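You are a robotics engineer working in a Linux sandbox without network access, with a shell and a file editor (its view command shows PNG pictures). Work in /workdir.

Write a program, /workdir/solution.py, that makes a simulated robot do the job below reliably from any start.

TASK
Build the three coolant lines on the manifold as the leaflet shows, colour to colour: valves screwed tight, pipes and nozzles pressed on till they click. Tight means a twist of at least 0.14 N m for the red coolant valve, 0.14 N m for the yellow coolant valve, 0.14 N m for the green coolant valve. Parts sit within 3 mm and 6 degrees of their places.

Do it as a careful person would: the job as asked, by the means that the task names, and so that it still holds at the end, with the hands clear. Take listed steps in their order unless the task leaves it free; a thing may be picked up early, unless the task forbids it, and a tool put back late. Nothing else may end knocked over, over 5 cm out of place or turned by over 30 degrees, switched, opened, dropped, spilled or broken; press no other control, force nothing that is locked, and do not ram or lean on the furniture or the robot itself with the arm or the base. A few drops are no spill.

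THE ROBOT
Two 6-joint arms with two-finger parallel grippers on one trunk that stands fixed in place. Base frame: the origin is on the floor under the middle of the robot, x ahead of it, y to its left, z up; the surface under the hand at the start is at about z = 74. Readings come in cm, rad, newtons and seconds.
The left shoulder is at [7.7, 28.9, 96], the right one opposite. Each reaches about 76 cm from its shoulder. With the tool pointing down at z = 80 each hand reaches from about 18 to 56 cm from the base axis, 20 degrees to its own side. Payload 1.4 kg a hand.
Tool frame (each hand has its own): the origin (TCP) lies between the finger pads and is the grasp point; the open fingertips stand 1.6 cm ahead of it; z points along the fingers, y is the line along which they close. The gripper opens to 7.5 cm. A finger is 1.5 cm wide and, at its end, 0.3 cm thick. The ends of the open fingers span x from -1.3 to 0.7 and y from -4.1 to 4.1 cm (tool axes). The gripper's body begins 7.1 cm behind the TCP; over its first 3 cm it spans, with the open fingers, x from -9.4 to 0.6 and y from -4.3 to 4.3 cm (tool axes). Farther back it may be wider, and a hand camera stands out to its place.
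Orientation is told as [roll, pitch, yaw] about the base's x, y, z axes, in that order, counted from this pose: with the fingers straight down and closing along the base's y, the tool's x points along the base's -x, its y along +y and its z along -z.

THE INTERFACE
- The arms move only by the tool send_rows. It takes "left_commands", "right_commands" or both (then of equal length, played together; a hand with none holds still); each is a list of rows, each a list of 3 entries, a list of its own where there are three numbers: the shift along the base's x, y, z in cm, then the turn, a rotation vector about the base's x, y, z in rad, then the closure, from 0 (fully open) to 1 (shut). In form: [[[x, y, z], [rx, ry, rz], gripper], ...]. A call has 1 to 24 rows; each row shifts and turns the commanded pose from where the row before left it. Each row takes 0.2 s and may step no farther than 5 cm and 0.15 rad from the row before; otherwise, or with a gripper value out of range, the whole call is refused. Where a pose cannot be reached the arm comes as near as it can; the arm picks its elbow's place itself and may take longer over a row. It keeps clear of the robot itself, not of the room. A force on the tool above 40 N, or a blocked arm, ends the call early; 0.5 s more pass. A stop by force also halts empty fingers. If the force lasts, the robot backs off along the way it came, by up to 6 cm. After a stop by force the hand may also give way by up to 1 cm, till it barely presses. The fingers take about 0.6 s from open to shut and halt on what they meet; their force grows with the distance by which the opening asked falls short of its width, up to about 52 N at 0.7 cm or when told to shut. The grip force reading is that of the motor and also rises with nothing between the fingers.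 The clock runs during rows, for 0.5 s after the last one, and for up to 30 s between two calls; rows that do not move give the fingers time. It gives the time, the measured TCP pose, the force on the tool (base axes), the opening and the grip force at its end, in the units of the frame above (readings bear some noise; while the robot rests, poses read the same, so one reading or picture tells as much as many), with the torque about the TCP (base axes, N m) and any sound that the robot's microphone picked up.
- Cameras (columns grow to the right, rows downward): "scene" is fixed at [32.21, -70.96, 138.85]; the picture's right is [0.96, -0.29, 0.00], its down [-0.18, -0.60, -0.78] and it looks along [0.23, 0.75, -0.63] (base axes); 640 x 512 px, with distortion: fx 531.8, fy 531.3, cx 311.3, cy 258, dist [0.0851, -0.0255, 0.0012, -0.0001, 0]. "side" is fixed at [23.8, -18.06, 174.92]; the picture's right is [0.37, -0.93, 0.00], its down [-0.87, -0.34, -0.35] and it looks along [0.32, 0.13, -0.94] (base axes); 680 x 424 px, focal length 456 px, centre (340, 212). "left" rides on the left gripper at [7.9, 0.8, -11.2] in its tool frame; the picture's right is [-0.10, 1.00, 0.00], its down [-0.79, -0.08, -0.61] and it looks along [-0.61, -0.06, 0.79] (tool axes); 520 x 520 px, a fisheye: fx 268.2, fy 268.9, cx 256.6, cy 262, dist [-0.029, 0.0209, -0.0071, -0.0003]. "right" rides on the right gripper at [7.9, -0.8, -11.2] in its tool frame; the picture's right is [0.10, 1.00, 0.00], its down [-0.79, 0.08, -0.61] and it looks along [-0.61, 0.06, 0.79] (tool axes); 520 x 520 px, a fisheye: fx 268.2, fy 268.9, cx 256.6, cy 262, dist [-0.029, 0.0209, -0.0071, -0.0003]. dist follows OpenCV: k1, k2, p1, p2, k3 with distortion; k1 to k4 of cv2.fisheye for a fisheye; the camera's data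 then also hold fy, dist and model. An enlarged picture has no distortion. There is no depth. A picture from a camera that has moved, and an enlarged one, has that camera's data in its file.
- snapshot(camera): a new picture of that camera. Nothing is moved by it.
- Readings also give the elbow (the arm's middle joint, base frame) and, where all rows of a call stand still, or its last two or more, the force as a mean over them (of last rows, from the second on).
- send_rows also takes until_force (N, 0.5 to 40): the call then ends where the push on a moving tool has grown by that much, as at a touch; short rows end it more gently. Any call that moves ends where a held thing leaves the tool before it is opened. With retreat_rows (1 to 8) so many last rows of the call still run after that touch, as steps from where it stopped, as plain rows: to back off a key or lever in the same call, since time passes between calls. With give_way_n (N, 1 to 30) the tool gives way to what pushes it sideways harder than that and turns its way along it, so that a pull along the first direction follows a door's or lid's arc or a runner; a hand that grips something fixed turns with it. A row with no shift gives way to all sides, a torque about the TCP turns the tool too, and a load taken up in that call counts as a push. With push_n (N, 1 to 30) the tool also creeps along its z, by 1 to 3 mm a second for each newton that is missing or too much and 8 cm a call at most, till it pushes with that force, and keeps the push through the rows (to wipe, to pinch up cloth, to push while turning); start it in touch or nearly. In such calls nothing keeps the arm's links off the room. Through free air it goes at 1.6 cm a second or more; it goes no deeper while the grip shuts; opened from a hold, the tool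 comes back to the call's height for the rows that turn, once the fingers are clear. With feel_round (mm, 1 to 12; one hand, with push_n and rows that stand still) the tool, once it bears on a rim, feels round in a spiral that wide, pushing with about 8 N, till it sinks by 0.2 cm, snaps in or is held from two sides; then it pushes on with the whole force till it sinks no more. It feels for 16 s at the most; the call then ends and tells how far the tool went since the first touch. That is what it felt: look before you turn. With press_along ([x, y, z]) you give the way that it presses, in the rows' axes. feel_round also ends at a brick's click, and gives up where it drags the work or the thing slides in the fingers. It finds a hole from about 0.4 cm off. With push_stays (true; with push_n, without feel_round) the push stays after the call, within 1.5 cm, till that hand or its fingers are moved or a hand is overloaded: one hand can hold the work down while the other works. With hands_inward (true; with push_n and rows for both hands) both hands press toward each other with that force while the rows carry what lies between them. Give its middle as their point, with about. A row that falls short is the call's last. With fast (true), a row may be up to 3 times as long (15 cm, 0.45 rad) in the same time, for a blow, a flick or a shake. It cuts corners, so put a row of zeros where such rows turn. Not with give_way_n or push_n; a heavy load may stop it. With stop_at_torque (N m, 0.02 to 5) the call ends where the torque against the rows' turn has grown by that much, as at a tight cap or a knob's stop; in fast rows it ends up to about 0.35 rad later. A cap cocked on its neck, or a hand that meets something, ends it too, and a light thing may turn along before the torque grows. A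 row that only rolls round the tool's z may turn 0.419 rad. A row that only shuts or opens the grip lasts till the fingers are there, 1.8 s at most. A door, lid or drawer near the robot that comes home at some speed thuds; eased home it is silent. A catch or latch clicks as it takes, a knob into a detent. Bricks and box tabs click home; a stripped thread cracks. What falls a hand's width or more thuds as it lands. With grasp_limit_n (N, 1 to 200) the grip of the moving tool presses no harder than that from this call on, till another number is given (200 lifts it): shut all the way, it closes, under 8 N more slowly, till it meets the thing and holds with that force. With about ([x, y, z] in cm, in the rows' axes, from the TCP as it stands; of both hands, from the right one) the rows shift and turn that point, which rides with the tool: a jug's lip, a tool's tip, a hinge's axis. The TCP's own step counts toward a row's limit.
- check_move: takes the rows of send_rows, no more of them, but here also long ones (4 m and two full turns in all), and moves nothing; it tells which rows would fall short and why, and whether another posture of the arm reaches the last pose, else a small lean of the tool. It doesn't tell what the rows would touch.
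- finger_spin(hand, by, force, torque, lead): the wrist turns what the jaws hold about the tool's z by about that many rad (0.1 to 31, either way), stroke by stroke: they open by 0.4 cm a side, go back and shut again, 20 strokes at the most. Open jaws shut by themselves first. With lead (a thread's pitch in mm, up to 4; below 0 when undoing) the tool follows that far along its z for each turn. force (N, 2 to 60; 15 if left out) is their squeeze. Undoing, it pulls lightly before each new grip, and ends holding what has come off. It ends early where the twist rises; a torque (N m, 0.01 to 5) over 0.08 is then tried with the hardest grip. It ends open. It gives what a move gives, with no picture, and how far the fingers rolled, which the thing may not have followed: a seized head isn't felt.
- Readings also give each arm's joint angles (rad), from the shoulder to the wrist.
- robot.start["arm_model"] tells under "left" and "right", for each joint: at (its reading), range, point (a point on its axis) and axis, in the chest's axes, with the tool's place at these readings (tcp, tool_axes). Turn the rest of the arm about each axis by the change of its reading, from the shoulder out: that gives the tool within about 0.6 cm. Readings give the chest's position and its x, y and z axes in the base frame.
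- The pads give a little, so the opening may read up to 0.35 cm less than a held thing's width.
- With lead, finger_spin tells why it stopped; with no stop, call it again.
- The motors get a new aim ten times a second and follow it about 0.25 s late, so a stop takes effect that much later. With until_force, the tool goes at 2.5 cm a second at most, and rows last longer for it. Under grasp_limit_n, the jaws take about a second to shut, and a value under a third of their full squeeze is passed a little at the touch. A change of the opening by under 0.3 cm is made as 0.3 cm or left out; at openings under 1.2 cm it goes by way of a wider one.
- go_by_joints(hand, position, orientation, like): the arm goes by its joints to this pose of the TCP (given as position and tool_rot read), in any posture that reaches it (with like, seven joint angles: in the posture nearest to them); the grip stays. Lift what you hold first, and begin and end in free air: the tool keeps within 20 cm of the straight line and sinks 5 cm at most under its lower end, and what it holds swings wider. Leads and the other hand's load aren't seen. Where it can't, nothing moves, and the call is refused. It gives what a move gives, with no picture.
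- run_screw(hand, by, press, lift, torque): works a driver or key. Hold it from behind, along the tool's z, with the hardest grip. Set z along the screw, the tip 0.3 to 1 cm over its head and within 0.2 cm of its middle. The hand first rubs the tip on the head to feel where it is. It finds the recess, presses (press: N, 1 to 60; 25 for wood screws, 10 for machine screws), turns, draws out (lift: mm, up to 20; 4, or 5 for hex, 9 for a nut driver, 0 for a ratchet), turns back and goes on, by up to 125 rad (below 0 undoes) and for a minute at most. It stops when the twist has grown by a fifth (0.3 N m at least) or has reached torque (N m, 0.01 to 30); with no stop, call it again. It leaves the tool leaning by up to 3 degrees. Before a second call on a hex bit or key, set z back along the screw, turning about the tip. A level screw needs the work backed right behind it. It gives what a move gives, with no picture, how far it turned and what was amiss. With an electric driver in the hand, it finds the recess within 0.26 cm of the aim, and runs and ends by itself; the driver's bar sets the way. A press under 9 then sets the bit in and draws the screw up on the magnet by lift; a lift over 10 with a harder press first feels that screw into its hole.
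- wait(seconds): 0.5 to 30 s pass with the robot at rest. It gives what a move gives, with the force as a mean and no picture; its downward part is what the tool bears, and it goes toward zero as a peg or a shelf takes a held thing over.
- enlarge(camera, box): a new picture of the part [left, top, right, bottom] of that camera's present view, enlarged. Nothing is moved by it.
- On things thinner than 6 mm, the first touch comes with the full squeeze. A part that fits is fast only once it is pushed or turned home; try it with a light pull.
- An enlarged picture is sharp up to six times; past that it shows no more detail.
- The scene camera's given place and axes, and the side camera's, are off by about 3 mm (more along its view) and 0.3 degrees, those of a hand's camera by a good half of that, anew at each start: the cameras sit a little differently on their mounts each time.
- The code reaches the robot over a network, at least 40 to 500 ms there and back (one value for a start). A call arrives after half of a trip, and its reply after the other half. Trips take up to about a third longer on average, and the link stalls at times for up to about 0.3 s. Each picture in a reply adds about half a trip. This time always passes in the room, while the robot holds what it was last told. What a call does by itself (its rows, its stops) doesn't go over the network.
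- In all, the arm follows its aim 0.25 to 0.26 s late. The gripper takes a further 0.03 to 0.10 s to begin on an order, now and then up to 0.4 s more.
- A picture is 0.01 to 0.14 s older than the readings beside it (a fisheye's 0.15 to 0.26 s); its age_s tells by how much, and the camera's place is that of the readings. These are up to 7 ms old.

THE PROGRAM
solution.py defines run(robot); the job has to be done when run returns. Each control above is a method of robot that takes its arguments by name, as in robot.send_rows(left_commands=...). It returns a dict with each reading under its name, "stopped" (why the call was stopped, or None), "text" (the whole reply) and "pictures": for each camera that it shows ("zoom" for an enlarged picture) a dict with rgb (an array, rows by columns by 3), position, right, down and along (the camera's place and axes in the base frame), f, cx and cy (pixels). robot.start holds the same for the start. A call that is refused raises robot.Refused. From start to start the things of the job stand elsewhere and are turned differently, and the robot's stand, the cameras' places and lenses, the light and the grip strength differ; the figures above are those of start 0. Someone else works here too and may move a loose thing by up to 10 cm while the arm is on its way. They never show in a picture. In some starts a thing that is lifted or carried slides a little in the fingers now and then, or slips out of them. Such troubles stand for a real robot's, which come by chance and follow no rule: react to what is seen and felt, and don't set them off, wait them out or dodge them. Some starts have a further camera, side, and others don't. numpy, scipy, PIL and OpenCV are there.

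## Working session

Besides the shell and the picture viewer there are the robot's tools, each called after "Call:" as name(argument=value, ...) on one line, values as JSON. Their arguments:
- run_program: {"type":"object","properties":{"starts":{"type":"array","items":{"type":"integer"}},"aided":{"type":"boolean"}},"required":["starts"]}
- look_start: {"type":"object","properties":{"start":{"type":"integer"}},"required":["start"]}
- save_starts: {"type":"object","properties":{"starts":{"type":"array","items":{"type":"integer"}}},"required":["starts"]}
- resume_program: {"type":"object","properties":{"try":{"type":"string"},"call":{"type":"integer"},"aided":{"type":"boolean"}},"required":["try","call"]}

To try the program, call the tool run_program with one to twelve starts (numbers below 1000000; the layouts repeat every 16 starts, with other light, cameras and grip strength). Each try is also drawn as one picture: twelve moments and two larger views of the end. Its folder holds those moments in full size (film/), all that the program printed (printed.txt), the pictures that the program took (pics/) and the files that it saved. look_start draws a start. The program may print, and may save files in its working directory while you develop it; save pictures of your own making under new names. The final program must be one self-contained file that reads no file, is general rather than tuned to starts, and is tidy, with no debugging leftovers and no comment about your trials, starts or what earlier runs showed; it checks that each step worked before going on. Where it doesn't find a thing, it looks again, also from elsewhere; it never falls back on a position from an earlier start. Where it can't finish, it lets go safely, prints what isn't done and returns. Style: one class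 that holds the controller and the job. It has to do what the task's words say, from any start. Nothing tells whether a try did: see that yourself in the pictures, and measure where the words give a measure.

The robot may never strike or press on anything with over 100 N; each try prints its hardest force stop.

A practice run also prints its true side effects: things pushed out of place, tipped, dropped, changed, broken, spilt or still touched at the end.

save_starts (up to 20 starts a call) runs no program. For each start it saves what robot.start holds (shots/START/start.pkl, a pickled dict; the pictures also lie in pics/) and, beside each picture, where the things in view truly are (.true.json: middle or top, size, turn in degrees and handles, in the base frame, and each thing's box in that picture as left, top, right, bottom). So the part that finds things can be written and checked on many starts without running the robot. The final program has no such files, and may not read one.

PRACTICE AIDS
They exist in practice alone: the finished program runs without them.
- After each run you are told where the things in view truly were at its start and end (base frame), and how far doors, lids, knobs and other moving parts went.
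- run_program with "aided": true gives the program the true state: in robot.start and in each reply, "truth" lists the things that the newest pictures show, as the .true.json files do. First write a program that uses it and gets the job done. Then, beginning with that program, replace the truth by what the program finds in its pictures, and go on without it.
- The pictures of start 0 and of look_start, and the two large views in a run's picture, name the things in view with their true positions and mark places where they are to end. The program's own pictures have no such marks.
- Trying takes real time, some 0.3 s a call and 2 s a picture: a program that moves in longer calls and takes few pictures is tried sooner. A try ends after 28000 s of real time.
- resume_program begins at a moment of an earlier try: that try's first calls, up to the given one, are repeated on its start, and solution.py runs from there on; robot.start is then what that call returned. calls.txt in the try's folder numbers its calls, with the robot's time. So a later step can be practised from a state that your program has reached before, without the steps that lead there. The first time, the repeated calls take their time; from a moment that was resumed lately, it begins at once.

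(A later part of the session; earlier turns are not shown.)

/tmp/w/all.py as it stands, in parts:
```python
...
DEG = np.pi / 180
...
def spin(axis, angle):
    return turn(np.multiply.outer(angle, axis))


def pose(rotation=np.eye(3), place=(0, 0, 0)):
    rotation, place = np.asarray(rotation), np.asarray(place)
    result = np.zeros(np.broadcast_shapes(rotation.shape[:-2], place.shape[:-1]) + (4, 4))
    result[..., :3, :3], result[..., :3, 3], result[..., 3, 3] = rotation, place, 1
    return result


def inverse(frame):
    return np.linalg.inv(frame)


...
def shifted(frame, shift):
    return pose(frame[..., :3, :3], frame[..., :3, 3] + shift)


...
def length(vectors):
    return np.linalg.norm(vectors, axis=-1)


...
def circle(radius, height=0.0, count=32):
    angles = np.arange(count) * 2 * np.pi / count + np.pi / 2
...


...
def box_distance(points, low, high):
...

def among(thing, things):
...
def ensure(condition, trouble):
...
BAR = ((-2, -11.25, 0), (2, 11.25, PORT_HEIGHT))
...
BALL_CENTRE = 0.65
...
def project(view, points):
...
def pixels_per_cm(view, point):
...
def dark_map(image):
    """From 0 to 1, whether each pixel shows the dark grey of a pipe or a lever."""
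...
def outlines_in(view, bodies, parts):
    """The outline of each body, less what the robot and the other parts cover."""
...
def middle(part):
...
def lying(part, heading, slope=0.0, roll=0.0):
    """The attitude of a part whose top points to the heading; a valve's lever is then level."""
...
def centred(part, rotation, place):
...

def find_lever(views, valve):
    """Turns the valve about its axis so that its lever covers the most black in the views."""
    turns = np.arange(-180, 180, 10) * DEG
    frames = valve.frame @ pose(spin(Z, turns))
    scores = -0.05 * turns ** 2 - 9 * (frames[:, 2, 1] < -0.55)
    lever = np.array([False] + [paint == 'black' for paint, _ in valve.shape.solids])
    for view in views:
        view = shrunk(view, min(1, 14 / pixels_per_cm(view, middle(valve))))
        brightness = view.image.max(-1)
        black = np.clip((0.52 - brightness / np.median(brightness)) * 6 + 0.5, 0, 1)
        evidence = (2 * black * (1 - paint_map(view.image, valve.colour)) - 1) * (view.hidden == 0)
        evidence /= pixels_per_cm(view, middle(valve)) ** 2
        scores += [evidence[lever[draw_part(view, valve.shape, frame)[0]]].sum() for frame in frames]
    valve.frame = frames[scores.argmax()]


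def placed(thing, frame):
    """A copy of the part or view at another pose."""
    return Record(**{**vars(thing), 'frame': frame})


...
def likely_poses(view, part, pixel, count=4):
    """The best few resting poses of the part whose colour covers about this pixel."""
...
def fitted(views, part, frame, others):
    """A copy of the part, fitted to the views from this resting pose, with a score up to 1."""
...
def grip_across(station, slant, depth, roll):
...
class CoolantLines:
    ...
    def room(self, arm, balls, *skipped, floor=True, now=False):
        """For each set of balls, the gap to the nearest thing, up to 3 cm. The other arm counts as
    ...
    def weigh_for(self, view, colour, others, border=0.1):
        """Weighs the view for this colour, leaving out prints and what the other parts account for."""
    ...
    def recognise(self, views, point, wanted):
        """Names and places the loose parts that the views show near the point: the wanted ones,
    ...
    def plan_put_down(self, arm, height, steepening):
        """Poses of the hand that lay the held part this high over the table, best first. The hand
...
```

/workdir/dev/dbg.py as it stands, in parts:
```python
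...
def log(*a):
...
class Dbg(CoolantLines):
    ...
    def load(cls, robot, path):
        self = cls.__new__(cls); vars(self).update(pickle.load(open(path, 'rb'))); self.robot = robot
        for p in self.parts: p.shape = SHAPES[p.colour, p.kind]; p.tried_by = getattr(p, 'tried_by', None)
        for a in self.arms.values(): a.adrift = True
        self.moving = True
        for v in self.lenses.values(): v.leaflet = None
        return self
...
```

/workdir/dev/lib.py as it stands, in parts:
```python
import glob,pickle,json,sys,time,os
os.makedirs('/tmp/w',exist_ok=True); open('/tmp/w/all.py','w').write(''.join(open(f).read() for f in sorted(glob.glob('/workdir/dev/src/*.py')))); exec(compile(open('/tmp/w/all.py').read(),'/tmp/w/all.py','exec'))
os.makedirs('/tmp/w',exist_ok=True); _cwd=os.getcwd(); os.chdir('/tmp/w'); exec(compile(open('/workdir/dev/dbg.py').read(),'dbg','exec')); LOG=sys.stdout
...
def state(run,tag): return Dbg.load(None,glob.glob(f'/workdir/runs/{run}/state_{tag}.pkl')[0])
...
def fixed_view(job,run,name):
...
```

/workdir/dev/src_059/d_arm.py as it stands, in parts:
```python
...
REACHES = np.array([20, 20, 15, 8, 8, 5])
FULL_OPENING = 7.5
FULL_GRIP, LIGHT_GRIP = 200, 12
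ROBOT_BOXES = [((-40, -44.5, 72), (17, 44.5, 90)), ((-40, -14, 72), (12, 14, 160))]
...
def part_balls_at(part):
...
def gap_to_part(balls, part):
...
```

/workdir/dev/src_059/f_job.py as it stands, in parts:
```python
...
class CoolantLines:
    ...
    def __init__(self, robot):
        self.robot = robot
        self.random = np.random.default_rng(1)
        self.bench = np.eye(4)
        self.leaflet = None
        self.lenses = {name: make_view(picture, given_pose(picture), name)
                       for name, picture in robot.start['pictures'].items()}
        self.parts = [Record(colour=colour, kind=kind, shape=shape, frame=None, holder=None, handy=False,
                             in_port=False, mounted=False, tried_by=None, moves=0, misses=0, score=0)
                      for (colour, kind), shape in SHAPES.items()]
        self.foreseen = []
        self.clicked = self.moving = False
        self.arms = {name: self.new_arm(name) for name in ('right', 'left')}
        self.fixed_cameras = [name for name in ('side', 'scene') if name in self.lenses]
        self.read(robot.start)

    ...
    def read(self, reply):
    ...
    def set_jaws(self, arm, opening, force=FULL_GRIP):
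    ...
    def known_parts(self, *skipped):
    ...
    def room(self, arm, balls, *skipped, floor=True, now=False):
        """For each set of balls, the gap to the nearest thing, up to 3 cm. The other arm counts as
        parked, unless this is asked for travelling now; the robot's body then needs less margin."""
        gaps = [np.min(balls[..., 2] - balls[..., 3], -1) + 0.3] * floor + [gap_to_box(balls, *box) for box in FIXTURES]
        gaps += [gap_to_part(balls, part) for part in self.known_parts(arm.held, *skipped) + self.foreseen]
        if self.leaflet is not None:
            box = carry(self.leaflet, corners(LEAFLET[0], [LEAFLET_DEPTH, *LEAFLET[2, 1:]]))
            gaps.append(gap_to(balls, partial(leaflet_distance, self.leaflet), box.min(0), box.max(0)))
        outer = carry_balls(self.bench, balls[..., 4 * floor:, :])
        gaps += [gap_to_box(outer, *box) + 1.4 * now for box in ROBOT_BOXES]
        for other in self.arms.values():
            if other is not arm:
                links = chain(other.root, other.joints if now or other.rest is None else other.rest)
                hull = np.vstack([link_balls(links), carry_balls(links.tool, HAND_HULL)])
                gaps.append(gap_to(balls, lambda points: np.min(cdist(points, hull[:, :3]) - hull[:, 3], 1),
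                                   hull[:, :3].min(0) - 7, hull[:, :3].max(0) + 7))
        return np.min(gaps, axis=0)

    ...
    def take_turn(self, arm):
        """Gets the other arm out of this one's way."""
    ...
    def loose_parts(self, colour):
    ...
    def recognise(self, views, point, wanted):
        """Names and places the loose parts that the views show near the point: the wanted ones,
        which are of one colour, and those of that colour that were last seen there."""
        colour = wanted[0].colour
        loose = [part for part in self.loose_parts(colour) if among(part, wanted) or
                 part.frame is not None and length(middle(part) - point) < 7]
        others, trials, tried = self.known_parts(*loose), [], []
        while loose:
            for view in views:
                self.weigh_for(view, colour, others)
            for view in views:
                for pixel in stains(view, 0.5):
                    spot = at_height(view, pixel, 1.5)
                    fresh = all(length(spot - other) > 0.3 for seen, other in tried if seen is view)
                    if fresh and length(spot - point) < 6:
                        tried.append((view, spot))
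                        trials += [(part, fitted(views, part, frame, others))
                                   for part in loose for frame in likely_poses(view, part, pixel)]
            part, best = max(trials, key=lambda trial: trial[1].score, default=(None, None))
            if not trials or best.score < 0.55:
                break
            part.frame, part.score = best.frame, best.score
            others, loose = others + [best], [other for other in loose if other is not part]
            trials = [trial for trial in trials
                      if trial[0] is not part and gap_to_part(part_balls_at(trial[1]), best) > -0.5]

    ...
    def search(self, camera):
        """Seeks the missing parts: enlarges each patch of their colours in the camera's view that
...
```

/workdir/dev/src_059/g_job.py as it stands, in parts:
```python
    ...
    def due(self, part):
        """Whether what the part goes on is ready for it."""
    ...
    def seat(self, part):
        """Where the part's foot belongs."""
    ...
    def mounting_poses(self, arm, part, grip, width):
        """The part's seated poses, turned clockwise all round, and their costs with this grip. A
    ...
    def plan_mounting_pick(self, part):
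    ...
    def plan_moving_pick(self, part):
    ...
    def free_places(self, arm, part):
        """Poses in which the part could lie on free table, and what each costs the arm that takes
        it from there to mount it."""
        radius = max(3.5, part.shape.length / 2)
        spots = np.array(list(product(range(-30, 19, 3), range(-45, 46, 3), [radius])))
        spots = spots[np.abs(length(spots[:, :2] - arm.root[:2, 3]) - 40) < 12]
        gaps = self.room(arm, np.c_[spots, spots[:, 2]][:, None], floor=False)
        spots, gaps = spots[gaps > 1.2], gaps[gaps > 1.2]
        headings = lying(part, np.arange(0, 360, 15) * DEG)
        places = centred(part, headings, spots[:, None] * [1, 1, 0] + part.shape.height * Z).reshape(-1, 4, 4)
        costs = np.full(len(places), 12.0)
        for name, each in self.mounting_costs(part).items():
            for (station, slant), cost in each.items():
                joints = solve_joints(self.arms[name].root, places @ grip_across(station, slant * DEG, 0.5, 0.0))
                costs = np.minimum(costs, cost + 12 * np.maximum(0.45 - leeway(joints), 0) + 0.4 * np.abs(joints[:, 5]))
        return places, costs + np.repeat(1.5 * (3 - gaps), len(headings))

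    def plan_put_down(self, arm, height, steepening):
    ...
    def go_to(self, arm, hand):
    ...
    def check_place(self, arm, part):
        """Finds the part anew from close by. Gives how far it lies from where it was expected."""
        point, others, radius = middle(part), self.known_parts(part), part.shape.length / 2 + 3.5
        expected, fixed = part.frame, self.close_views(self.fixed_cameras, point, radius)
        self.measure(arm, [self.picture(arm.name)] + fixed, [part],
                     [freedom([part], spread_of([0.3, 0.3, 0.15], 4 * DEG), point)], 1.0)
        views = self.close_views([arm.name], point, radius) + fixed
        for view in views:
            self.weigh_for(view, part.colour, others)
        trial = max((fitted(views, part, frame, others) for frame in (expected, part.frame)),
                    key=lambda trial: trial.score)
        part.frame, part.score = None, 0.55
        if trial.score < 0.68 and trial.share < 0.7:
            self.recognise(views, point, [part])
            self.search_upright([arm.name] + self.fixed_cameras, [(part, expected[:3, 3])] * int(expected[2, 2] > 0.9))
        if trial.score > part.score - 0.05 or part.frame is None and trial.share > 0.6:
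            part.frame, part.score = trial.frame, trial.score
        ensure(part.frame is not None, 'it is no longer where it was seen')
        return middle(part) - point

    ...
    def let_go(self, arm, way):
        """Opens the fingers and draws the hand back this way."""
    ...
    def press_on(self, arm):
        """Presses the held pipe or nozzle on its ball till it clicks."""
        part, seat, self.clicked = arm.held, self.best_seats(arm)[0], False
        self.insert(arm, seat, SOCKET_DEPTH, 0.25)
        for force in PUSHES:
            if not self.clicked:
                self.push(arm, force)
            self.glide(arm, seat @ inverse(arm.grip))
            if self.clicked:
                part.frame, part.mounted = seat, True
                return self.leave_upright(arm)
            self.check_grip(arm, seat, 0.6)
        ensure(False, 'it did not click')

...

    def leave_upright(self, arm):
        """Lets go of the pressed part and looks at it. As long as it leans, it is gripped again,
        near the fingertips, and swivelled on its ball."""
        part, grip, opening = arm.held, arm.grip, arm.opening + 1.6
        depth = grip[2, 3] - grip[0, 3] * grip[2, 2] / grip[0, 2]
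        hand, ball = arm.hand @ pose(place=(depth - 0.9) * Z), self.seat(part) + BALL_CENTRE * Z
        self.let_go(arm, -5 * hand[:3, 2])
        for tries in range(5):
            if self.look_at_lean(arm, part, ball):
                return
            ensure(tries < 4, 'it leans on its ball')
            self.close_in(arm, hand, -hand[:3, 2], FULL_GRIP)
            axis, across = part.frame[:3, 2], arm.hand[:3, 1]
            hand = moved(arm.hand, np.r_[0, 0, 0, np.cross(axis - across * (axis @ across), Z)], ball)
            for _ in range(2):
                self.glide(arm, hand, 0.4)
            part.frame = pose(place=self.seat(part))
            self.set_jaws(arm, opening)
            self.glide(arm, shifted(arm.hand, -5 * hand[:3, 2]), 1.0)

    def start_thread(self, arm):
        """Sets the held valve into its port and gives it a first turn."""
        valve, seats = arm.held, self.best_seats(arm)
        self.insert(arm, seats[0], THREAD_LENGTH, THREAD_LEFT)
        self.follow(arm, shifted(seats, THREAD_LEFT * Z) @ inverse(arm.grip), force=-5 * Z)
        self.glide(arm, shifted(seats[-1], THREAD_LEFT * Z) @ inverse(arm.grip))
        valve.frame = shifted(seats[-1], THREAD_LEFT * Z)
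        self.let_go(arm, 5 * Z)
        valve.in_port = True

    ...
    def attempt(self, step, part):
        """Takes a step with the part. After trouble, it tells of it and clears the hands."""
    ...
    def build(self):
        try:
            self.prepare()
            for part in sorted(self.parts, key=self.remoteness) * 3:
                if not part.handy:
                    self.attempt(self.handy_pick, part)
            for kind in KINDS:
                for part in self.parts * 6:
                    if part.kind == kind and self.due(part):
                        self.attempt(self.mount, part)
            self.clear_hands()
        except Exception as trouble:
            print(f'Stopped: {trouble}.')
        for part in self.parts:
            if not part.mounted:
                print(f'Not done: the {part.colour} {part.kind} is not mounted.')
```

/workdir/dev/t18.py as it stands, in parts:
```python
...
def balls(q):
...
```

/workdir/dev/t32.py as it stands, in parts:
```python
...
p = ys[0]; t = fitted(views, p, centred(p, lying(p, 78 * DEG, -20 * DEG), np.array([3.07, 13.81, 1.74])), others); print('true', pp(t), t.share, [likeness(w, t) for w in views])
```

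View /workdir/dev/a.png

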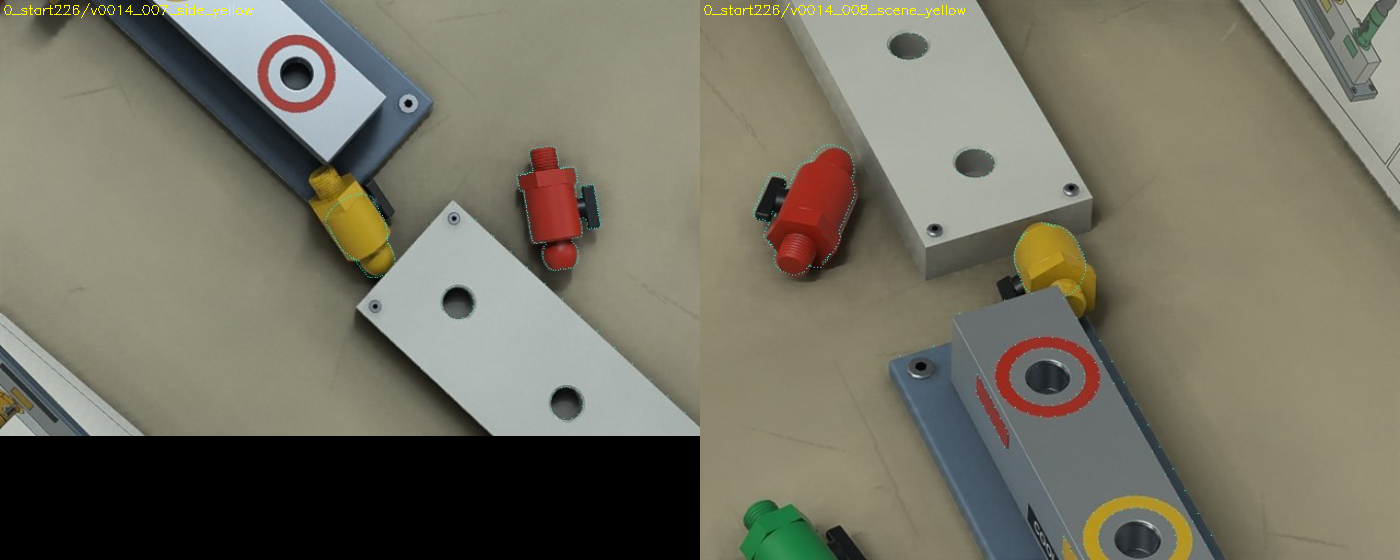

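```bash
cd /workdir/dev; python3 t32.py 029_zoom 031_zoom | cut -c1-200; echo; python3 t32.py 028_zoom 029_zoom | head -1; for n in 027 028 029 031 032; do python3 -c "
import json; d=json.load(open('/workdir/runs/060_start226/pics/${n}_zoom.json')); print('$n', d['position'], d['along'])"; done
```

```text
side [ 3.04 13.85  1.5 ]
    yellow valve [ 3.06 13.85  1.75] head 75 slope -16 sc 0.58 -> yellow valve [ 3.05 13.83  1.75] head 77 slope -20 sc 0.65 share 0.38 [array([0.74, 1.  ]), array([0.57, 1.  ])]
    yellow valve [ 3.06 13.85  1.75] head 75 slope 16 sc 0.58 -> yellow valve [ 2.98 13.8   1.63] head 78 slope 16 sc 0.58 share 0.37 [array([0.72, 1.  ]), array([0.22, 0.92])]
    yellow valve [ 3.05 13.67  1.75] head -105 slope -16 sc 0.58 -> yellow valve [ 2.97 13.79  1.41] head -104 slope 5 sc 0.54 share 0.38 [array([0.65, 1.  ]), array([0.22, 0.94])]
    yellow valve [ 3.05 13.67  1.75] head -105 slope 16 sc 0.58 -> yellow valve [ 3.12 13.77  1.64] head -103 slope 16 sc 0.66 share 0.47 [array([0.77, 1.  ]), array([0.47, 1.  ])]
    yellow nozzle [ 3.25 14.72  1.43] head 75 slope -28 sc 0.68 -> yellow nozzle [ 3.25 14.8   1.55] head 73 slope -33 sc 0.70 share 0.52 [array([0.75, 1.  ]), array([0.7, 1. ])]
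    yellow nozzle [ 3.25 14.72  1.43] head 75 slope 4 sc 0.68 -> yellow nozzle [ 3.24 14.86  1.11] head 74 slope -12 sc 0.62 share 0.34 [array([0.74, 1.  ]), array([0.41, 1.  ])]
    yellow nozzle [ 2.83 12.98  1.43] head -105 slope -28 sc 0.68 -> yellow nozzle [ 2.78 12.84  1.82] head -102 slope -26 sc 0.57 share 0.36 [array([0.68, 1.  ]), array([0.24, 0.92])]
    yellow nozzle [ 2.74 12.9   1.43] head -105 slope 4 sc 0.68 -> yellow nozzle [ 2.7  12.79  2.06] head -103 slope 8 sc 0.62 share 0.51 [array([0.67, 1.  ]), array([0.29, 0.97])]
scene [ 3.39 14.29  1.5 ]
    yellow valve [ 3.09 13.62  1.75] head -105 slope 16 sc 0.58 -> yellow valve [ 3.15 13.76  1.51] head -105 slope 13 sc 0.62 share 0.43 [array([0.73, 1.  ]), array([0.42, 0.98])]
    yellow valve [ 3.04 13.82  1.75] head 75 slope -16 sc 0.58 -> yellow valve [ 3.04 13.83  1.75] head 77 slope -20 sc 0.65 share 0.38 [array([0.74, 1.  ]), array([0.57, 1.  ])]
    yellow valve [ 3.29 14.08  1.75] head 105 slope -16 sc 0.58 -> yellow valve [ 3.43 14.11  1.66] head 108 slope -12 sc 0.34 share 0.18 [array([0.31, 1.  ]), array([0.4, 1. ])]
    yellow valve [ 3.46 13.84  1.75] head -75 slope 16 sc 0.58 -> yellow valve [ 2.97 13.74  1.86] head -100 slope 22 sc 0.60 share 0.42 [array([0.67, 1.  ]), array([0.47, 1.  ])]
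    yellow nozzle [ 3.47 14.14  1.43] head -60 slope -28 sc 0.68 -> yellow nozzle [ 3.4  14.18  1.28] head -73 slope -20 sc 0.55 share 0.26 [array([0.56, 1.  ]), array([0.65, 1.  ])]
    yellow nozzle [ 3.39 14.9   1.43] head 75 slope -28 sc 0.68 -> yellow nozzle [ 3.26 14.86  1.54] head 74 slope -32 sc 0.71 share 0.56 [array([0.75, 1.  ]), array([0.71, 1.  ])]
    yellow nozzle [ 3.52 13.94  1.43] head -75 slope 4 sc 0.68 -> yellow nozzle [ 3.18 13.63  1.62] head -90 slope 15 sc 0.64 share 0.33 [array([0.69, 1.  ]), array([0.65, 1.  ])]
    yellow nozzle [ 3.59 14.1   1.43] head -30 slope -28 sc 0.68 -> yellow nozzle [ 3.82 14.22  1.17] head -17 slope -50 sc 0.57 share 0.28 [array([0.43, 1.  ]), array([0.63, 1.  ])]
true yellow valve [ 3.02 13.82  1.75] head 78 slope -20 sc 0.65 0.3872340425531915 [array([0.74, 1.  ]), array([0.55, 1.  ])]

side [ 3.04 13.85  1.5 ]
027 [58.23, 6.5, 179.29] [-0.1459, -0.135, -0.98]
028 [19.41, -64.34, 162.39] [0.214, 0.5355, -0.8169]
029 [58.23, 6.5, 179.29] [-0.1459, -0.135, -0.98]
031 [19.41, -64.34, 162.39] [0.214, 0.5355, -0.8169]
032 [58.23, 6.5, 179.29] [-0.1459, -0.135, -0.98]
```

```bash
cd /workdir/dev; cat >> t32.py <<'EOF'
p.frame = t.frame; os.chdir('/tmp/w')
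ims = []
for v in views:
    c = np.rint(project(v, middle(p))).astype(int); r = int(4.5 * pixels_per_cm(v, middle(p)))
    im = np.ascontiguousarray(np.uint8(v.image[:, :, ::-1])); ev = cv2.cvtColor(np.uint8(127 * (v.evidence[0] + 1)), cv2.COLOR_GRAY2BGR)
    row = []
    for a in (im, ev):
        a = cv2.resize(a[c[1] - r:c[1] + r, c[0] - r:c[0] + r], (500, 500))
        for P, _, _ in outlines_in(v, [p], [p]):
            for u in (project(v, P) - c + r + 0.5) * 250 / r: cv2.circle(a, tuple(int(x) for x in u), 1, (255, 0, 255), -1)
        row.append(a)
    ims.append(np.hstack(row))
cv2.imwrite('/workdir/dev/a.png', np.vstack(ims))
EOF
python3 t32.py 029_zoom 031_zoom | tail -1
```

```text
true yellow valve [ 3.02 13.82  1.75] head 78 slope -20 sc 0.65 0.3872340425531915 [array([0.74, 1.  ]), array([0.55, 1.  ])]
```

View /workdir/dev/a.png

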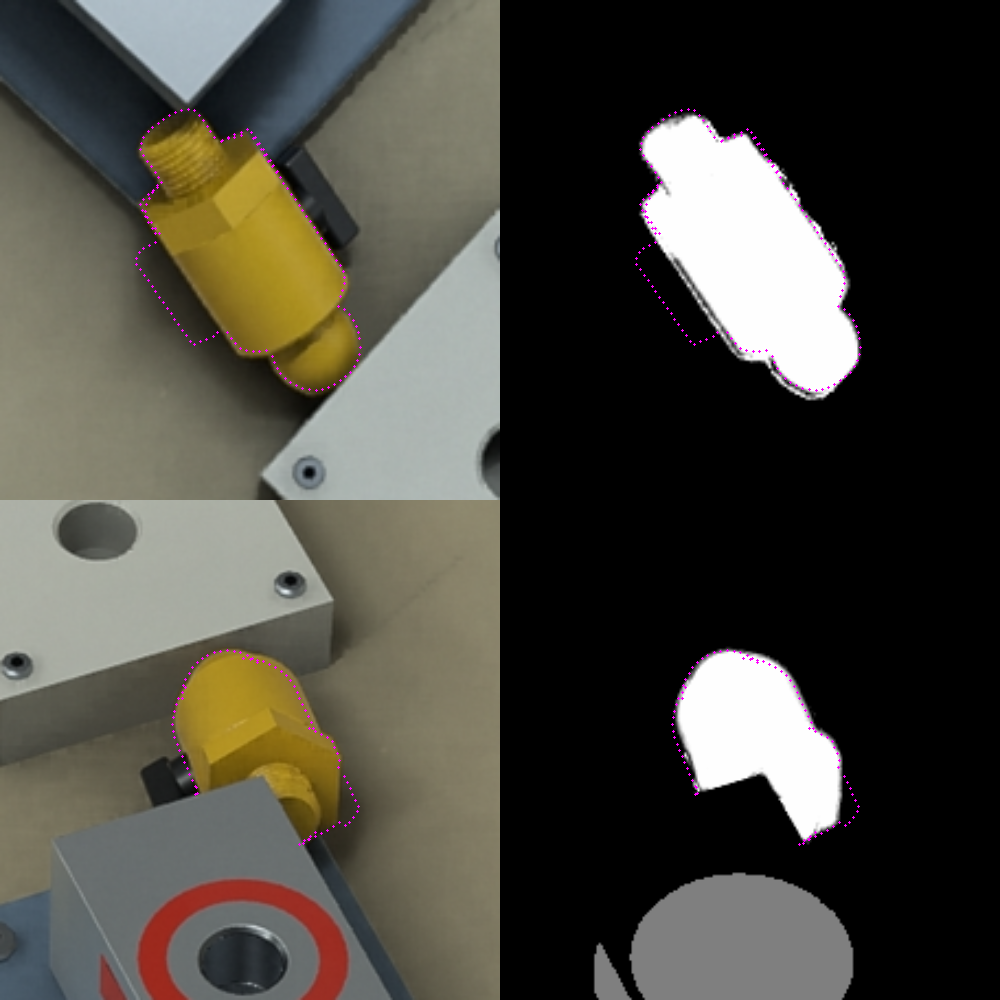

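```bash
cd /workdir/dev; cat ed.py; python3 - <<'EOF'
def sub(p, a, b):
    s = open('src/' + p).read(); assert s.count(a) == 1, (p, a, s.count(a)); open('src/' + p, 'w').write(s.replace(a, b))

# margin for the thick links
sub('d_arm.py', "FULL_OPENING = 7.5\n", "LINK_DOUBT = 1.4\nFULL_OPENING = 7.5\n")
sub('f_job.py', '''        """For each set of balls, the gap to the nearest thing, up to 3 cm. The other arm counts as
        parked, unless this is asked for travelling now; the robot's body then needs less margin."""
''', '''        """For each set of balls, the gap to the nearest thing, up to 3 cm. Thick links are less well
        known and keep farther from the parts. The other arm counts as parked, unless this is asked
        for travelling now; the robot's body then needs less margin."""
        bulky = balls + [0, 0, 0, LINK_DOUBT] * (balls[..., 3:] > 3)
''')
sub('f_job.py', "gaps += [gap_to_part(balls, part) for part in self.known_parts(arm.held, *skipped) + self.foreseen]",
    "gaps += [gap_to_part(bulky, part) for part in self.known_parts(arm.held, *skipped) + self.foreseen]")

# rivals
sub('f_job.py', '''        which are of one colour, and those of that colour that were last seen there."""
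        colour = wanted[0].colour
        loose = [part for part in self.loose_parts(colour) if among(part, wanted) or
                 part.frame is not None and length(middle(part) - point) < 7]
        others, trials, tried = self.known_parts(*loose), [], []
        while loose:
''', '''        which are of one colour, and those of that colour that were last seen there. A part that
        was named in doubt elsewhere is placed here instead if it fits clearly better."""
        colour = wanted[0].colour
        kin = [part for part in self.loose_parts(colour) if part.frame is not None and not among(part, wanted)]
        loose = wanted + [part for part in kin if length(middle(part) - point) < 7]
        doubtful = [part for part in kin if part.score < 0.8 and not among(part, loose)]
        others, trials, tried = self.known_parts(*loose), [], []
        while loose:
''')
sub('f_job.py', '''                                   for part in loose for frame in likely_poses(view, part, pixel)]
            part, best = max(trials, key=lambda trial: trial[1].score, default=(None, None))
            if not trials or best.score < 0.55:
                break
            part.frame, part.score = best.frame, best.score
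''', '''                                   for part in loose + doubtful for frame in likely_poses(view, part, pixel)]
            trials = [(part, trial) for part, trial in trials
                      if trial.score > (part.score + 0.1 if among(part, doubtful) else 0.55)]
            if not trials:
                break
            part, best = max(trials, key=lambda trial: trial[1].score)
            part.frame, part.score = best.frame, best.score
''')
sub('g_job.py', '''        if trial.score > part.score - 0.05 or part.frame is None and trial.share > 0.6:
''', '''        taken = any(other.colour == part.colour and gap_to_part(part_balls_at(trial), other) < -1
                    for other in self.known_parts(part))
        if not taken and (trial.score > part.score - 0.05 or part.frame is None and trial.share > 0.6):
''')

# inspection
sub('f_job.py', "in_port=False, mounted=False, tried_by=None, moves=0, misses=0, score=0)",
    "in_port=False, mounted=False, inspected=False, tried_by=None, moves=0, misses=0, score=0)")
sub('g_job.py', '''                part.frame, part.mounted = seat, True
                return self.leave_upright(arm)
''', '''                part.frame, part.mounted, grip = seat, True, arm.grip
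                depth = grip[2, 3] - grip[0, 3] * grip[2, 2] / grip[0, 2]
                hand = arm.hand @ pose(place=(depth - 0.9) * Z)
                self.let_go(arm, -5 * hand[:3, 2])
                return self.set_upright(arm, part, hand)
''')
sub('g_job.py', '''    def leave_upright(self, arm):
        """Lets go of the pressed part and looks at it. As long as it leans, it is gripped again,
        near the fingertips, and swivelled on its ball."""
        part, grip, opening = arm.held, arm.grip, arm.opening + 1.6
        depth = grip[2, 3] - grip[0, 3] * grip[2, 2] / grip[0, 2]
        hand, ball = arm.hand @ pose(place=(depth - 0.9) * Z), self.seat(part) + BALL_CENTRE * Z
        self.let_go(arm, -5 * hand[:3, 2])
''', '''    def set_upright(self, arm, part, hand):
        """Looks at the pressed part from behind this pose of the hand. As long as it leans, it is
        gripped there and swivelled on its ball."""
        opening, ball = arm.opening, self.seat(part) + BALL_CENTRE * Z
''')
sub('g_job.py', '''    def start_thread(self, arm):
''', '''    def inspect(self, nozzle):
        """Makes sure that the nozzle still stands upright after the work beside it."""
        grip = grip_across(0.9, 80 * DEG, 0.9, 0.0)
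        ways = [(*self.mounting_poses(arm, nozzle, grip, 2.4), arm) for arm in self.arms.values()]
        seats, costs, arm = min(ways, key=lambda way: way[1].min())
        ensure(costs.min() < np.inf, 'no hand has room to reach it')
        hand = seats[costs.argmin()] @ grip
        self.take_turn(arm)
        self.set_jaws(arm, 4.2)
        self.go_to(arm, shifted(hand, -5 * hand[:3, 2]))
        self.set_upright(arm, nozzle, hand)
        nozzle.inspected = True

    def start_thread(self, arm):
''')
sub('g_job.py', '''                for part in self.parts * 6:
                    if part.kind == kind and self.due(part):
                        self.attempt(self.mount, part)
''', '''                for part in self.parts * 9:
                    if part.kind == kind and self.due(part):
                        self.attempt(self.mount, part)
            for part in self.parts[::-1] * 3:
                if part.kind == 'nozzle' and part.mounted and not part.inspected:
                    self.attempt(self.inspect, part)
''')
sub('g_job.py', '''is not mounted.')
''', '''is not mounted.')
            elif part.kind == 'nozzle' and not part.inspected:
                print(f'Not done: the {part.colour} nozzle was not seen to stand upright.')
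''')
EOF
sed -i "s/p.tried_by = getattr(p, 'tried_by', None)/p.tried_by = getattr(p, 'tried_by', None); p.inspected = getattr(p, 'inspected', False)/" dbg.py
awk 'length>120' src/*.py
cat > t33.py <<'EOF'
exec(open('/workdir/dev/lib.py').read())
import re
LOG = open('/dev/null', 'w')
run = sys.argv[1]
lines = open(f'/workdir/runs/{run}/log.txt').read().split('\n')
for i, l in enumerate(lines):
    m = re.search(r'SAVED (\d+)', l)
    if not m: continue
    s = re.search(r'STEP \d+ (\w+) (\w+) (\w+)', lines[i + 1]); job = state(run, m.group(1)); p = job.part(s.group(2), s.group(3))
    if p.frame is None or p.in_port: continue
    out = []
    for LINK_DOUBT in (0, 1.4):
        a = job.plan_mounting_pick(p); b = job.plan_moving_pick(p) if s.group(1) != 'mount' else None
        out.append((round(a.cost, 1) if a else None, round(b.cost, 1) if b else None))
    if out[0] != out[1]: print(run, m.group(1), s.groups(), out, flush=True)
EOF
nproc; for r in 209 210 211 212 214 215 217 218 220 221 222 223; do echo 055_start$r; done | OMP_NUM_THREADS=1 xargs -P 4 -n 1 python3 t33.py
```

```text
def sub(f,a,b,n=1):
    p='/workdir/dev/'+(f if '/' in f or f in('dbg.py',) else 'src/'+f); s=open(p).read()
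    assert s.count(a)>=1,('missing',f,a[:60])
    assert n==0 or s.count(a)==n,('count',s.count(a),f,a[:60])
    open(p,'w').write(s.replace(a,b))
def between(f,a,b,new):
    p='/workdir/dev/src/'+f; s=open(p).read(); i=s.index(a); j=s.index(b,i+1) if b else len(s)
    open(p,'w').write(s[:i]+new+s[j:])
2
055_start210 04 ('handy_pick', 'yellow', 'pipe') [(np.float64(0.6), np.float64(1.2)), (np.float64(0.6), np.float64(1.3))]
055_start212 02 ('handy_pick', 'green', 'nozzle') [(np.float64(3.5), np.float64(1.5)), (None, np.float64(1.5))]
055_start211 06 ('handy_pick', 'yellow', 'nozzle') [(np.float64(2.1), np.float64(1.1)), (np.float64(2.6), np.float64(1.1))]
055_start210 07 ('handy_pick', 'red', 'pipe') [(None, np.float64(1.4)), (None, np.float64(1.8))]
055_start214 03 ('handy_pick', 'yellow', 'pipe') [(np.float64(0.6), np.float64(1.2)), (np.float64(0.7), np.float64(1.3))]
055_start212 03 ('handy_pick', 'yellow', 'pipe') [(np.float64(0.6), np.float64(1.2)), (np.float64(0.6), np.float64(1.3))]
055_start210 10 ('mount', 'red', 'valve') [(np.float64(1.1), None), (np.float64(1.3), None)]
055_start211 12 ('mount', 'green', 'valve') [(np.float64(0.9), None), (np.float64(1.4), None)]
055_start214 08 ('handy_pick', 'red', 'pipe') [(np.float64(4.6), np.float64(1.4)), (None, np.float64(1.9))]
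055_start211 16 ('mount', 'yellow', 'pipe') [(np.float64(1.6), None), (np.float64(1.8), None)]
055_start214 13 ('mount', 'red', 'pipe') [(np.float64(1.1), None), (np.float64(1.4), None)]
055_start211 19 ('mount', 'yellow', 'nozzle') [(np.float64(2.2), None), (np.float64(2.3), None)]
055_start210 16 ('mount', 'red', 'nozzle') [(np.float64(0.9), None), (np.float64(1.8), None)]
055_start212 12 ('mount', 'yellow', 'valve') [(np.float64(1.0), None), (None, None)]
055_start210 17 ('mount', 'green', 'nozzle') [(np.float64(1.1), None), (np.float64(2.2), None)]
055_start214 15 ('mount', 'yellow', 'pipe') [(np.float64(0.6), None), (np.float64(0.7), None)]
055_start214 16 ('mount', 'red', 'nozzle') [(np.float64(1.8), None), (None, None)]
055_start214 17 ('mount', 'green', 'nozzle') [(np.float64(1.3), None), (np.float64(1.8), None)]
055_start212 17 ('mount', 'green', 'nozzle') [(np.float64(0.9), None), (np.float64(1.2), None)]
055_start215 03 ('handy_pick', 'yellow', 'pipe') [(np.float64(0.6), np.float64(1.2)), (np.float64(0.6), np.float64(1.3))]
055_start217 02 ('handy_pick', 'yellow', 'pipe') [(np.float64(0.6), np.float64(1.2)), (np.float64(0.6), np.float64(1.3))]
055_start218 04 ('handy_pick', 'yellow', 'pipe') [(np.float64(0.6), np.float64(1.2)), (np.float64(0.6), np.float64(1.3))]
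055_start215 13 ('mount', 'yellow', 'valve') [(np.float64(1.9), None), (np.float64(2.7), None)]
055_start220 04 ('handy_pick', 'yellow', 'pipe') [(np.float64(0.6), np.float64(1.2)), (np.float64(0.6), np.float64(1.3))]
055_start218 08 ('handy_pick', 'yellow', 'valve') [(None, np.float64(3.3)), (None, np.float64(4.9))]
055_start217 14 ('mount', 'yellow', 'valve') [(np.float64(1.0), None), (np.float64(1.6), None)]
055_start218 13 ('mount', 'yellow', 'valve') [(np.float64(0.8), None), (np.float64(1.0), None)]
055_start220 13 ('mount', 'green', 'valve') [(np.float64(1.9), None), (np.float64(2.1), None)]
055_start217 15 ('mount', 'red', 'pipe') [(np.float64(0.8), None), (np.float64(1.3), None)]
055_start221 01 ('handy_pick', 'yellow', 'nozzle') [(np.float64(0.9), np.float64(1.1)), (None, np.float64(1.1))]
055_start218 18 ('mount', 'green', 'nozzle') [(np.float64(1.9), None), (np.float64(3.5), None)]
055_start221 04 ('handy_pick', 'yellow', 'pipe') [(np.float64(0.6), np.float64(1.2)), (np.float64(0.6), np.float64(1.3))]
055_start221 07 ('handy_pick', 'green', 'nozzle') [(np.float64(1.7), np.float64(2.0)), (None, np.float64(2.1))]
055_start220 19 ('mount', 'red', 'nozzle') [(np.float64(0.8), None), (np.float64(1.3), None)]
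055_start220 20 ('mount', 'green', 'nozzle') [(np.float64(0.9), None), (np.float64(2.5), None)]
055_start222 02 ('handy_pick', 'red', 'nozzle') [(np.float64(0.8), np.float64(1.3)), (np.float64(3.7), np.float64(1.3))]
055_start221 12 ('mount', 'yellow', 'valve') [(np.float64(1.1), None), (np.float64(1.2), None)]
055_start223 03 ('handy_pick', 'yellow', 'pipe') [(np.float64(0.6), np.float64(1.2)), (np.float64(0.7), np.float64(1.3))]
055_start222 05 ('handy_pick', 'yellow', 'pipe') [(np.float64(0.6), np.float64(1.2)), (np.float64(0.7), np.float64(1.3))]
055_start221 16 ('mount', 'red', 'nozzle') [(np.float64(0.9), None), (None, None)]
055_start221 17 ('mount', 'green', 'nozzle') [(np.float64(1.7), None), (np.float64(3.8), None)]
055_start223 07 ('handy_pick', 'red', 'pipe') [(None, np.float64(2.4)), (None, np.float64(3.2))]
055_start221 18 ('mount', 'yellow', 'nozzle') [(np.float64(0.9), None), (None, None)]
055_start221 19 ('mount', 'red', 'nozzle') [(np.float64(1.5), None), (None, None)]
055_start221 20 ('mount', 'green', 'nozzle') [(np.float64(3.3), None), (np.float64(5.5), None)]
055_start222 10 ('mount', 'red', 'valve') [(np.float64(1.1), None), (np.float64(1.6), None)]
055_start223 12 ('mount', 'red', 'valve') [(np.float64(1.6), None), (np.float64(6.4), None)]
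055_start222 15 ('mount', 'yellow', 'pipe') [(np.float64(0.6), None), (np.float64(0.7), None)]
055_start222 16 ('mount', 'red', 'nozzle') [(np.float64(0.8), None), (np.float64(2.6), None)]
055_start222 17 ('mount', 'green', 'nozzle') [(np.float64(0.9), None), (np.float64(1.2), None)]
055_start223 13 ('mount', 'green', 'valve') [(np.float64(0.8), None), (np.float64(0.9), None)]
055_start223 15 ('mount', 'green', 'valve') [(np.float64(4.5), None), (np.float64(5.7), None)]
055_start223 18 ('mount', 'yellow', 'pipe') [(np.float64(0.6), None), (np.float64(0.7), None)]Traceback (most recent call last):
  File "/workdir/dev/t33.py", line 1, in <module>
    exec(open('/workdir/dev/lib.py').read())
    ~~~~^^^^^^^^^^^^^^^^^^^^^^^^^^^^^^^^^^^^
  File "<string>", line 3, in <module>
  File "dbg", line 2, in <module>
    import re
    ^^
NameError: name 'np' is not defined
```

Call:
save_starts(starts=[229])

```text
shots/229: start.pkl, pics/000_scene.true.json, pics/000_right.true.json, pics/000_left.true.json, pics/000_side.true.json
```

```bash
cd /workdir/dev; sed -i "s#open('/tmp/w/all.py','w').write(''.join(open(f).read() for f in sorted(glob.glob('/workdir/dev/src/\*.py')))); exec(compile(open('/tmp/w/all.py').read(),'/tmp/w/all.py','exec'))#_src=''.join(open(f).read() for f in sorted(glob.glob('/workdir/dev/src/*.py'))); open('/tmp/w/all.py','w').write(_src); exec(compile(_src,'/tmp/w/all.py','exec'))#" lib.py; head -2 lib.py | cut -c1-200; cat > t34.py <<'EOF'
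exec(open('/workdir/dev/lib.py').read())
LOG = open('/dev/null', 'w')
run = sys.argv[1]; job = state(run, '01'); out = []
for p in sorted(job.parts, key=job.remoteness):
    if p.frame is None: continue
    a = job.plan_mounting_pick(p)
    if a and a.cost < 2.6: continue
    plan = job.plan_moving_pick(p)
    if not plan: continue
    arm = plan.arm; arm.held, arm.grip, arm.opening = p, inverse(plan.hand) @ p.frame, plan.width
    hands = job.plan_put_down(arm, 0.1, 0)[:160:20]; costs = []
    for h in hands:
        q = job.plan_mounting_pick(placed(p, h @ arm.grip)); costs.append(round(float(q.cost), 1) if q else 9)
        if costs[-1] < 2: break
    if len(hands): p.frame = hands[np.argmin(costs)] @ arm.grip
    arm.held = None
    out.append('%s%s %s %s' % (p.colour[0], p.kind[0], np.rint(middle(p)[:2]).astype(int), costs))
print(run, ' | '.join(out), flush=True)
EOF
time (for r in 209 210 211 212 214 215 217 218 220 221 222 223; do echo 055_start$r; done | OMP_NUM_THREADS=1 xargs -P 2 -n 1 python3 t34.py)
```

```text
import glob,pickle,json,sys,time,os
os.makedirs('/tmp/w',exist_ok=True); _src=''.join(open(f).read() for f in sorted(glob.glob('/workdir/dev/src/*.py'))); open('/tmp/w/all.py','w').write(_src); exec(compile(_src,'/tmp/w/all.py','exec'))
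055_start209 yn [-15  30] [0.7] | yv [-24 -42] [0.9] | gn [-24  12] [0.9] | rv [-15   0] [1.5]
055_start210 rv [-24  18] [0.9] | yv [ 3 14] [] | rp [-21   0] [1.1] | rn [-15 -36] [4.3, 4.0, 4.6, 1.4] | gn [-15  45] [1.0]
055_start211 gn [-21  15] [0.8] | rv [-30  27] [1.1] | yn [-9 27] [3.9, 2.9, 2.5, 3.9, 2.9, 9, 5.2, 4.9] | rn [-30  42] [0.7] | yv [  3 -45] [1.1]
055_start212 yv [-21 -39] [9, 3.7, 9, 0.9] | gn [-15  15] [1.9] | rp [-21  27] [0.8] | gv [-15  42] [0.9] | yn [-15 -12] [1.7] | rn [-21   0] [1.4]
055_start214 yv [-27 -36] [3.9, 2.3, 6.0, 2.3, 2.3, 9, 2.1, 5.2] | rn [-24   9] [0.7] | yn [-21  21] [0.8] | rp [-15 -21] [1.5] | rv [-15  45] [1.4]
055_start215 rp [-21  12] [0.8] | gn [-18  -6] [0.9] | rv [-15  45] [2.2, 2.2, 2.2, 2.2, 2.3, 2.3, 2.3, 2.3] | yn [-3 45] [0.8] | gv [-9  6] [1.4]
055_start217 yv [-24  18] [1.5] | gv [-24 -42] [1.5] | rv [-24  -9] [0.8] | rp [-15 -30] [1.3] | rn [-12  18] [1.7] | yn [-27   3] [0.7]
055_start218 gv [-24  18] [1.0] | rv [-18  -6] [3.8, 1.5] | gn [-21 -45] [0.9] | yv [-15 -18] [1.2] | yn [-12   6] [0.7]
055_start220 rp [-21  18] [0.8] | rv [-21  -3] [1.8] | rn [ 3 45] [0.7] | gn [-15 -24] [0.9] | gv [-9  3] [1.0]
055_start221 yn [-18  21] [1.3] | gv [-15   6] [2.4, 1.7] | rv [-15  45] [1.8] | gn [-24 -45] [0.9] | rn [-12  -9] [4.7, 9, 3.8, 9, 1.7]
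055_start222 rp [-21  12] [0.8] | rn [-15  36] [0.7] | gv [-24 -18] [0.9] | gn [-15  -3] [1.7] | rv [ 0 45] [0.9] | yn [-12  24] [0.7] | yv [-9 15] [9, 1.4]
055_start223 yv [-27  21] [0.9] | gn [-15   9] [1.8] | gv [-24  -9] [0.9] | rp [-24 -42] [0.8] | rv [-15  30] [0.9]
real	0m43.875s
user	1m19.865s
sys	0m1.681s
```

```bash
cd /workdir/dev; python3 - <<'EOF'
from ed import sub
sub('g_job.py', '''        it from there to mount it."""
        radius''', '''        it from there to mount it; near the lines, its wrist would lack room."""
        radius''')
sub('g_job.py', "        return places, costs + np.repeat(1.5 * (3 - gaps), len(headings))\n",
 "        crowding = 1.5 * (3 - gaps) + 0.12 * np.maximum(19 - box_distance(spots, *BAR), 0)\n        return places, costs + np.repeat(crowding, len(headings))\n")
EOF
for r in 209 210 211 212 214 215 217 218 220 221 222 223; do echo 055_start$r; done | OMP_NUM_THREADS=1 xargs -P 2 -n 1 python3 t34.py
cat > t35.py <<'EOF'
exec(open('/workdir/dev/lib.py').read())
run = '060_start226'; job = state(run, '01')
def vs(*names):
    views = [fixed_view(job, run, n) for n in names]
    for v in views: v.leaflet = job.leaflet
    return views
v, n = [job.part('yellow', k) for k in ('valve', 'nozzle')]
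v.frame = n.frame = None
job.recognise(vs('029_zoom', '031_zoom'), np.array([2.95, 13.68, 1.5]), [v, n])
job.recognise(vs('032_zoom', '034_zoom'), np.array([-10.3, 27.4, 1.5]), [v])
job.recognise(vs('029_zoom', '031_zoom'), np.array([2.95, 13.68, 1.5]), [v])
EOF
python3 t35.py
```

```text
055_start209 yn [-15  30] [0.7] | yv [-24 -42] [0.9] | gn [-24  12] [0.9] | rv [-24   0] [1.5]
055_start210 rv [-24  18] [0.9] | yv [ 3 14] [] | rp [-21   0] [1.1] | rn [-24 -45] [2.4, 0.7] | gn [-15  45] [1.0]
055_start211 gn [-21  15] [0.8] | rv [-30  27] [1.1] | yn [  6 -42] [3.9, 2.3, 2.9, 2.9, 2.9, 2.2, 2.2, 5.8] | rn [-30  42] [0.7] | yv [-18  27] [1.1]
055_start212 yv [-24   3] [0.9] | gn [-21  21] [0.9] | rp [-30 -42] [0.8] | gv [-15  42] [0.9] | yn [-18 -30] [0.7] | rn [-15 -42] [0.7]
055_start214 yv [-27 -36] [3.9, 2.1, 9, 2.3, 2.3, 2.3, 3.7, 2.7] | rn [-24   9] [0.7] | yn [-21  21] [0.8] | rp [-18 -24] [0.9] | rv [-15  45] [1.4]
055_start215 rp [-21  12] [0.8] | gn [-15  45] [1.0] | rv [-21  -6] [2.2, 2.6, 2.6, 2.3, 1.6] | yn [-3 45] [0.8] | gv [-9  3] [1.4]
055_start217 yv [-24  18] [1.5] | gv [-24 -42] [1.5] | rv [-24  -9] [0.8] | rp [-15 -30] [1.3] | rn [-21   3] [1.3] | yn [-9 45] [0.8]
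055_start218 gv [-24  18] [1.0] | rv [ -6 -45] [3.8, 1.5] | gn [-21   3] [0.9] | yv [-24 -42] [1.7] | yn [-27  -9] [0.8]
055_start220 rp [-21  18] [0.8] | rv [-21  -3] [1.8] | rn [ 3 45] [0.7] | gn [-18 -36] [0.9] | gv [-9 45] [1.1]
055_start221 yn [-21  18] [0.7] | gv [-24 -45] [2.3, 1.6] | rv [-24  -3] [1.8] | gn [-15 -21] [0.9] | rn [-12  -6] [4.5, 9, 7.9, 5.1, 9, 9, 9, 5.1]
055_start223 yv [-27  21] [0.9] | gn [-21   3] [0.9] | gv [-24  -9] [0.9] | rp [-24 -42] [0.8] | rv [-15  30] [0.9]
055_start222 rp [-21  12] [0.8] | rn [-15  36] [0.7] | gv [-24 -18] [0.9] | gn [-21  -6] [0.9] | rv [ 0 45] [0.9] | yn [-15  24] [0.7] | yv [-6 33] [1.4]
   0.0 recognise ['side', 'scene'] yellow ['valve', 'nozzle'] [ 2.95 13.68  1.5 ] ['yellow nozzle [ 3.26 14.86  1.54] head 74 slope -32 sc 0.71'] 6.8s
   0.0 recognise ['side', 'scene'] yellow ['valve'] [-10.3  27.4   1.5] ['yellow nozzle [-10.26  27.5    1.07] head -33 slope -9 sc 0.88'] 3.3s
   0.0 recognise ['side', 'scene'] yellow ['valve'] [ 2.95 13.68  1.5 ] ['yellow valve [ 3.12 13.77  1.64] head -103 slope 16 sc 0.66'] 3.2s
```

```bash
cd /workdir/dev; cat > t36.py <<'EOF'
exec(open('/workdir/dev/lib.py').read())
import inspect as _i
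LOG = open('/dev/null', 'w')
src = _src[_src.index('def find_lever'):_src.index('def placed')]
A = "black = np.clip((0.52 - brightness / np.median(brightness)) * 6 + 0.5, 0, 1)"
assert A in src
VARS = [src, src.replace(A, "black = np.clip((0.5 - brightness / np.median(brightness)) * 2.5 + 0.5, 0, 1)"),
        src.replace(A, "black = np.clip((0.52 - brightness / np.median(brightness)) * 6 + 0.5, 0, 1) * (0.5 + 0.5 * dark_map(view.image))")]
run = sys.argv[1]; job = state(run, '01')
names = sorted(os.path.basename(f)[:-4] for f in glob.glob(f'/workdir/runs/{run}/pics/0[1-4]?_zoom.png'))
views = [fixed_view(job, run, n) for n in names]
for p in job.parts[:3]:
    if p.frame is None or p.frame[2, 2] > 0.8: continue
    if run == '060_start226' and p.colour == 'yellow':
        p.frame = centred(p, lying(p, 78 * DEG, -20 * DEG), np.array([3.07, 13.81, 1.74])); job.part('yellow', 'nozzle').frame = None
    use = []
    for c in job.fixed_cameras:
        v = min((v for v in views if v.camera == c), key=lambda v: length(project(v, middle(p)) - v.centre)); v.leaflet = job.leaflet
        if length(project(v, middle(p)) - v.centre) < 150: use.append(v)
    if not use: continue
    others = job.known_parts(p)
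    for v in use: job.weigh_for(v, p.colour, others)
    out = []
    for s in VARS:
        exec(s)
        for flip in (0, np.pi):
            t = fitted(use, p, p.frame @ pose(spin(Z, flip)), others)
            out.append('%.2f/%4.0f' % (t.score, np.arctan2(*(p.frame[:3, :3].T @ t.frame[:3, 1])[:2]) / DEG))
        out.append('|')
    print(run, p.colour[0], len(use), *out, flush=True)
EOF
(for r in 209 210 211 212 214 215 217 218 220 221 222 223; do echo 055_start$r; done; echo 060_start226) | OMP_NUM_THREADS=1 xargs -P 2 -n 1 python3 t36.py
```

```text
055_start210 r 1 0.00/  -0 0.00/-180 | 0.00/  -0 0.00/-180 | 0.00/  -0 0.00/-180 |
055_start211 r 1 0.00/  -0 0.00/ 180 | 0.00/  -0 0.00/ 180 | 0.00/  -0 0.00/ 180 |
055_start210 g 1 0.00/   0 0.00/-180 | 0.00/   0 0.00/-180 | 0.00/   0 0.00/-180 |
055_start214 y 1 0.00/  -0 0.00/-150 | 0.00/  -0 0.00/-150 | 0.00/  -0 0.00/-150 |
055_start215 r 1 0.00/  -0 0.00/-150 | 0.00/  -0 0.00/-150 | 0.00/  -0 0.00/-150 |
055_start217 g 1 0.00/  -0 0.00/-180 | 0.00/  -0 0.00/-180 | 0.00/  -0 0.00/-180 |
055_start218 r 1 0.00/   0 0.00/-180 | 0.00/   0 0.00/-180 | 0.00/   0 0.00/-180 |
055_start217 y 2 0.86/   3 0.87/   1 | 0.86/   3 0.87/   1 | 0.86/   3 0.87/   1 |
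055_start220 g 1 0.00/   0 0.00/-180 | 0.00/   0 0.00/-180 | 0.00/   0 0.00/-180 |
060_start226 g 2 0.83/ -10 0.84/  24 | 0.83/ -10 0.84/  24 | 0.83/ -10 0.84/  24 |
```

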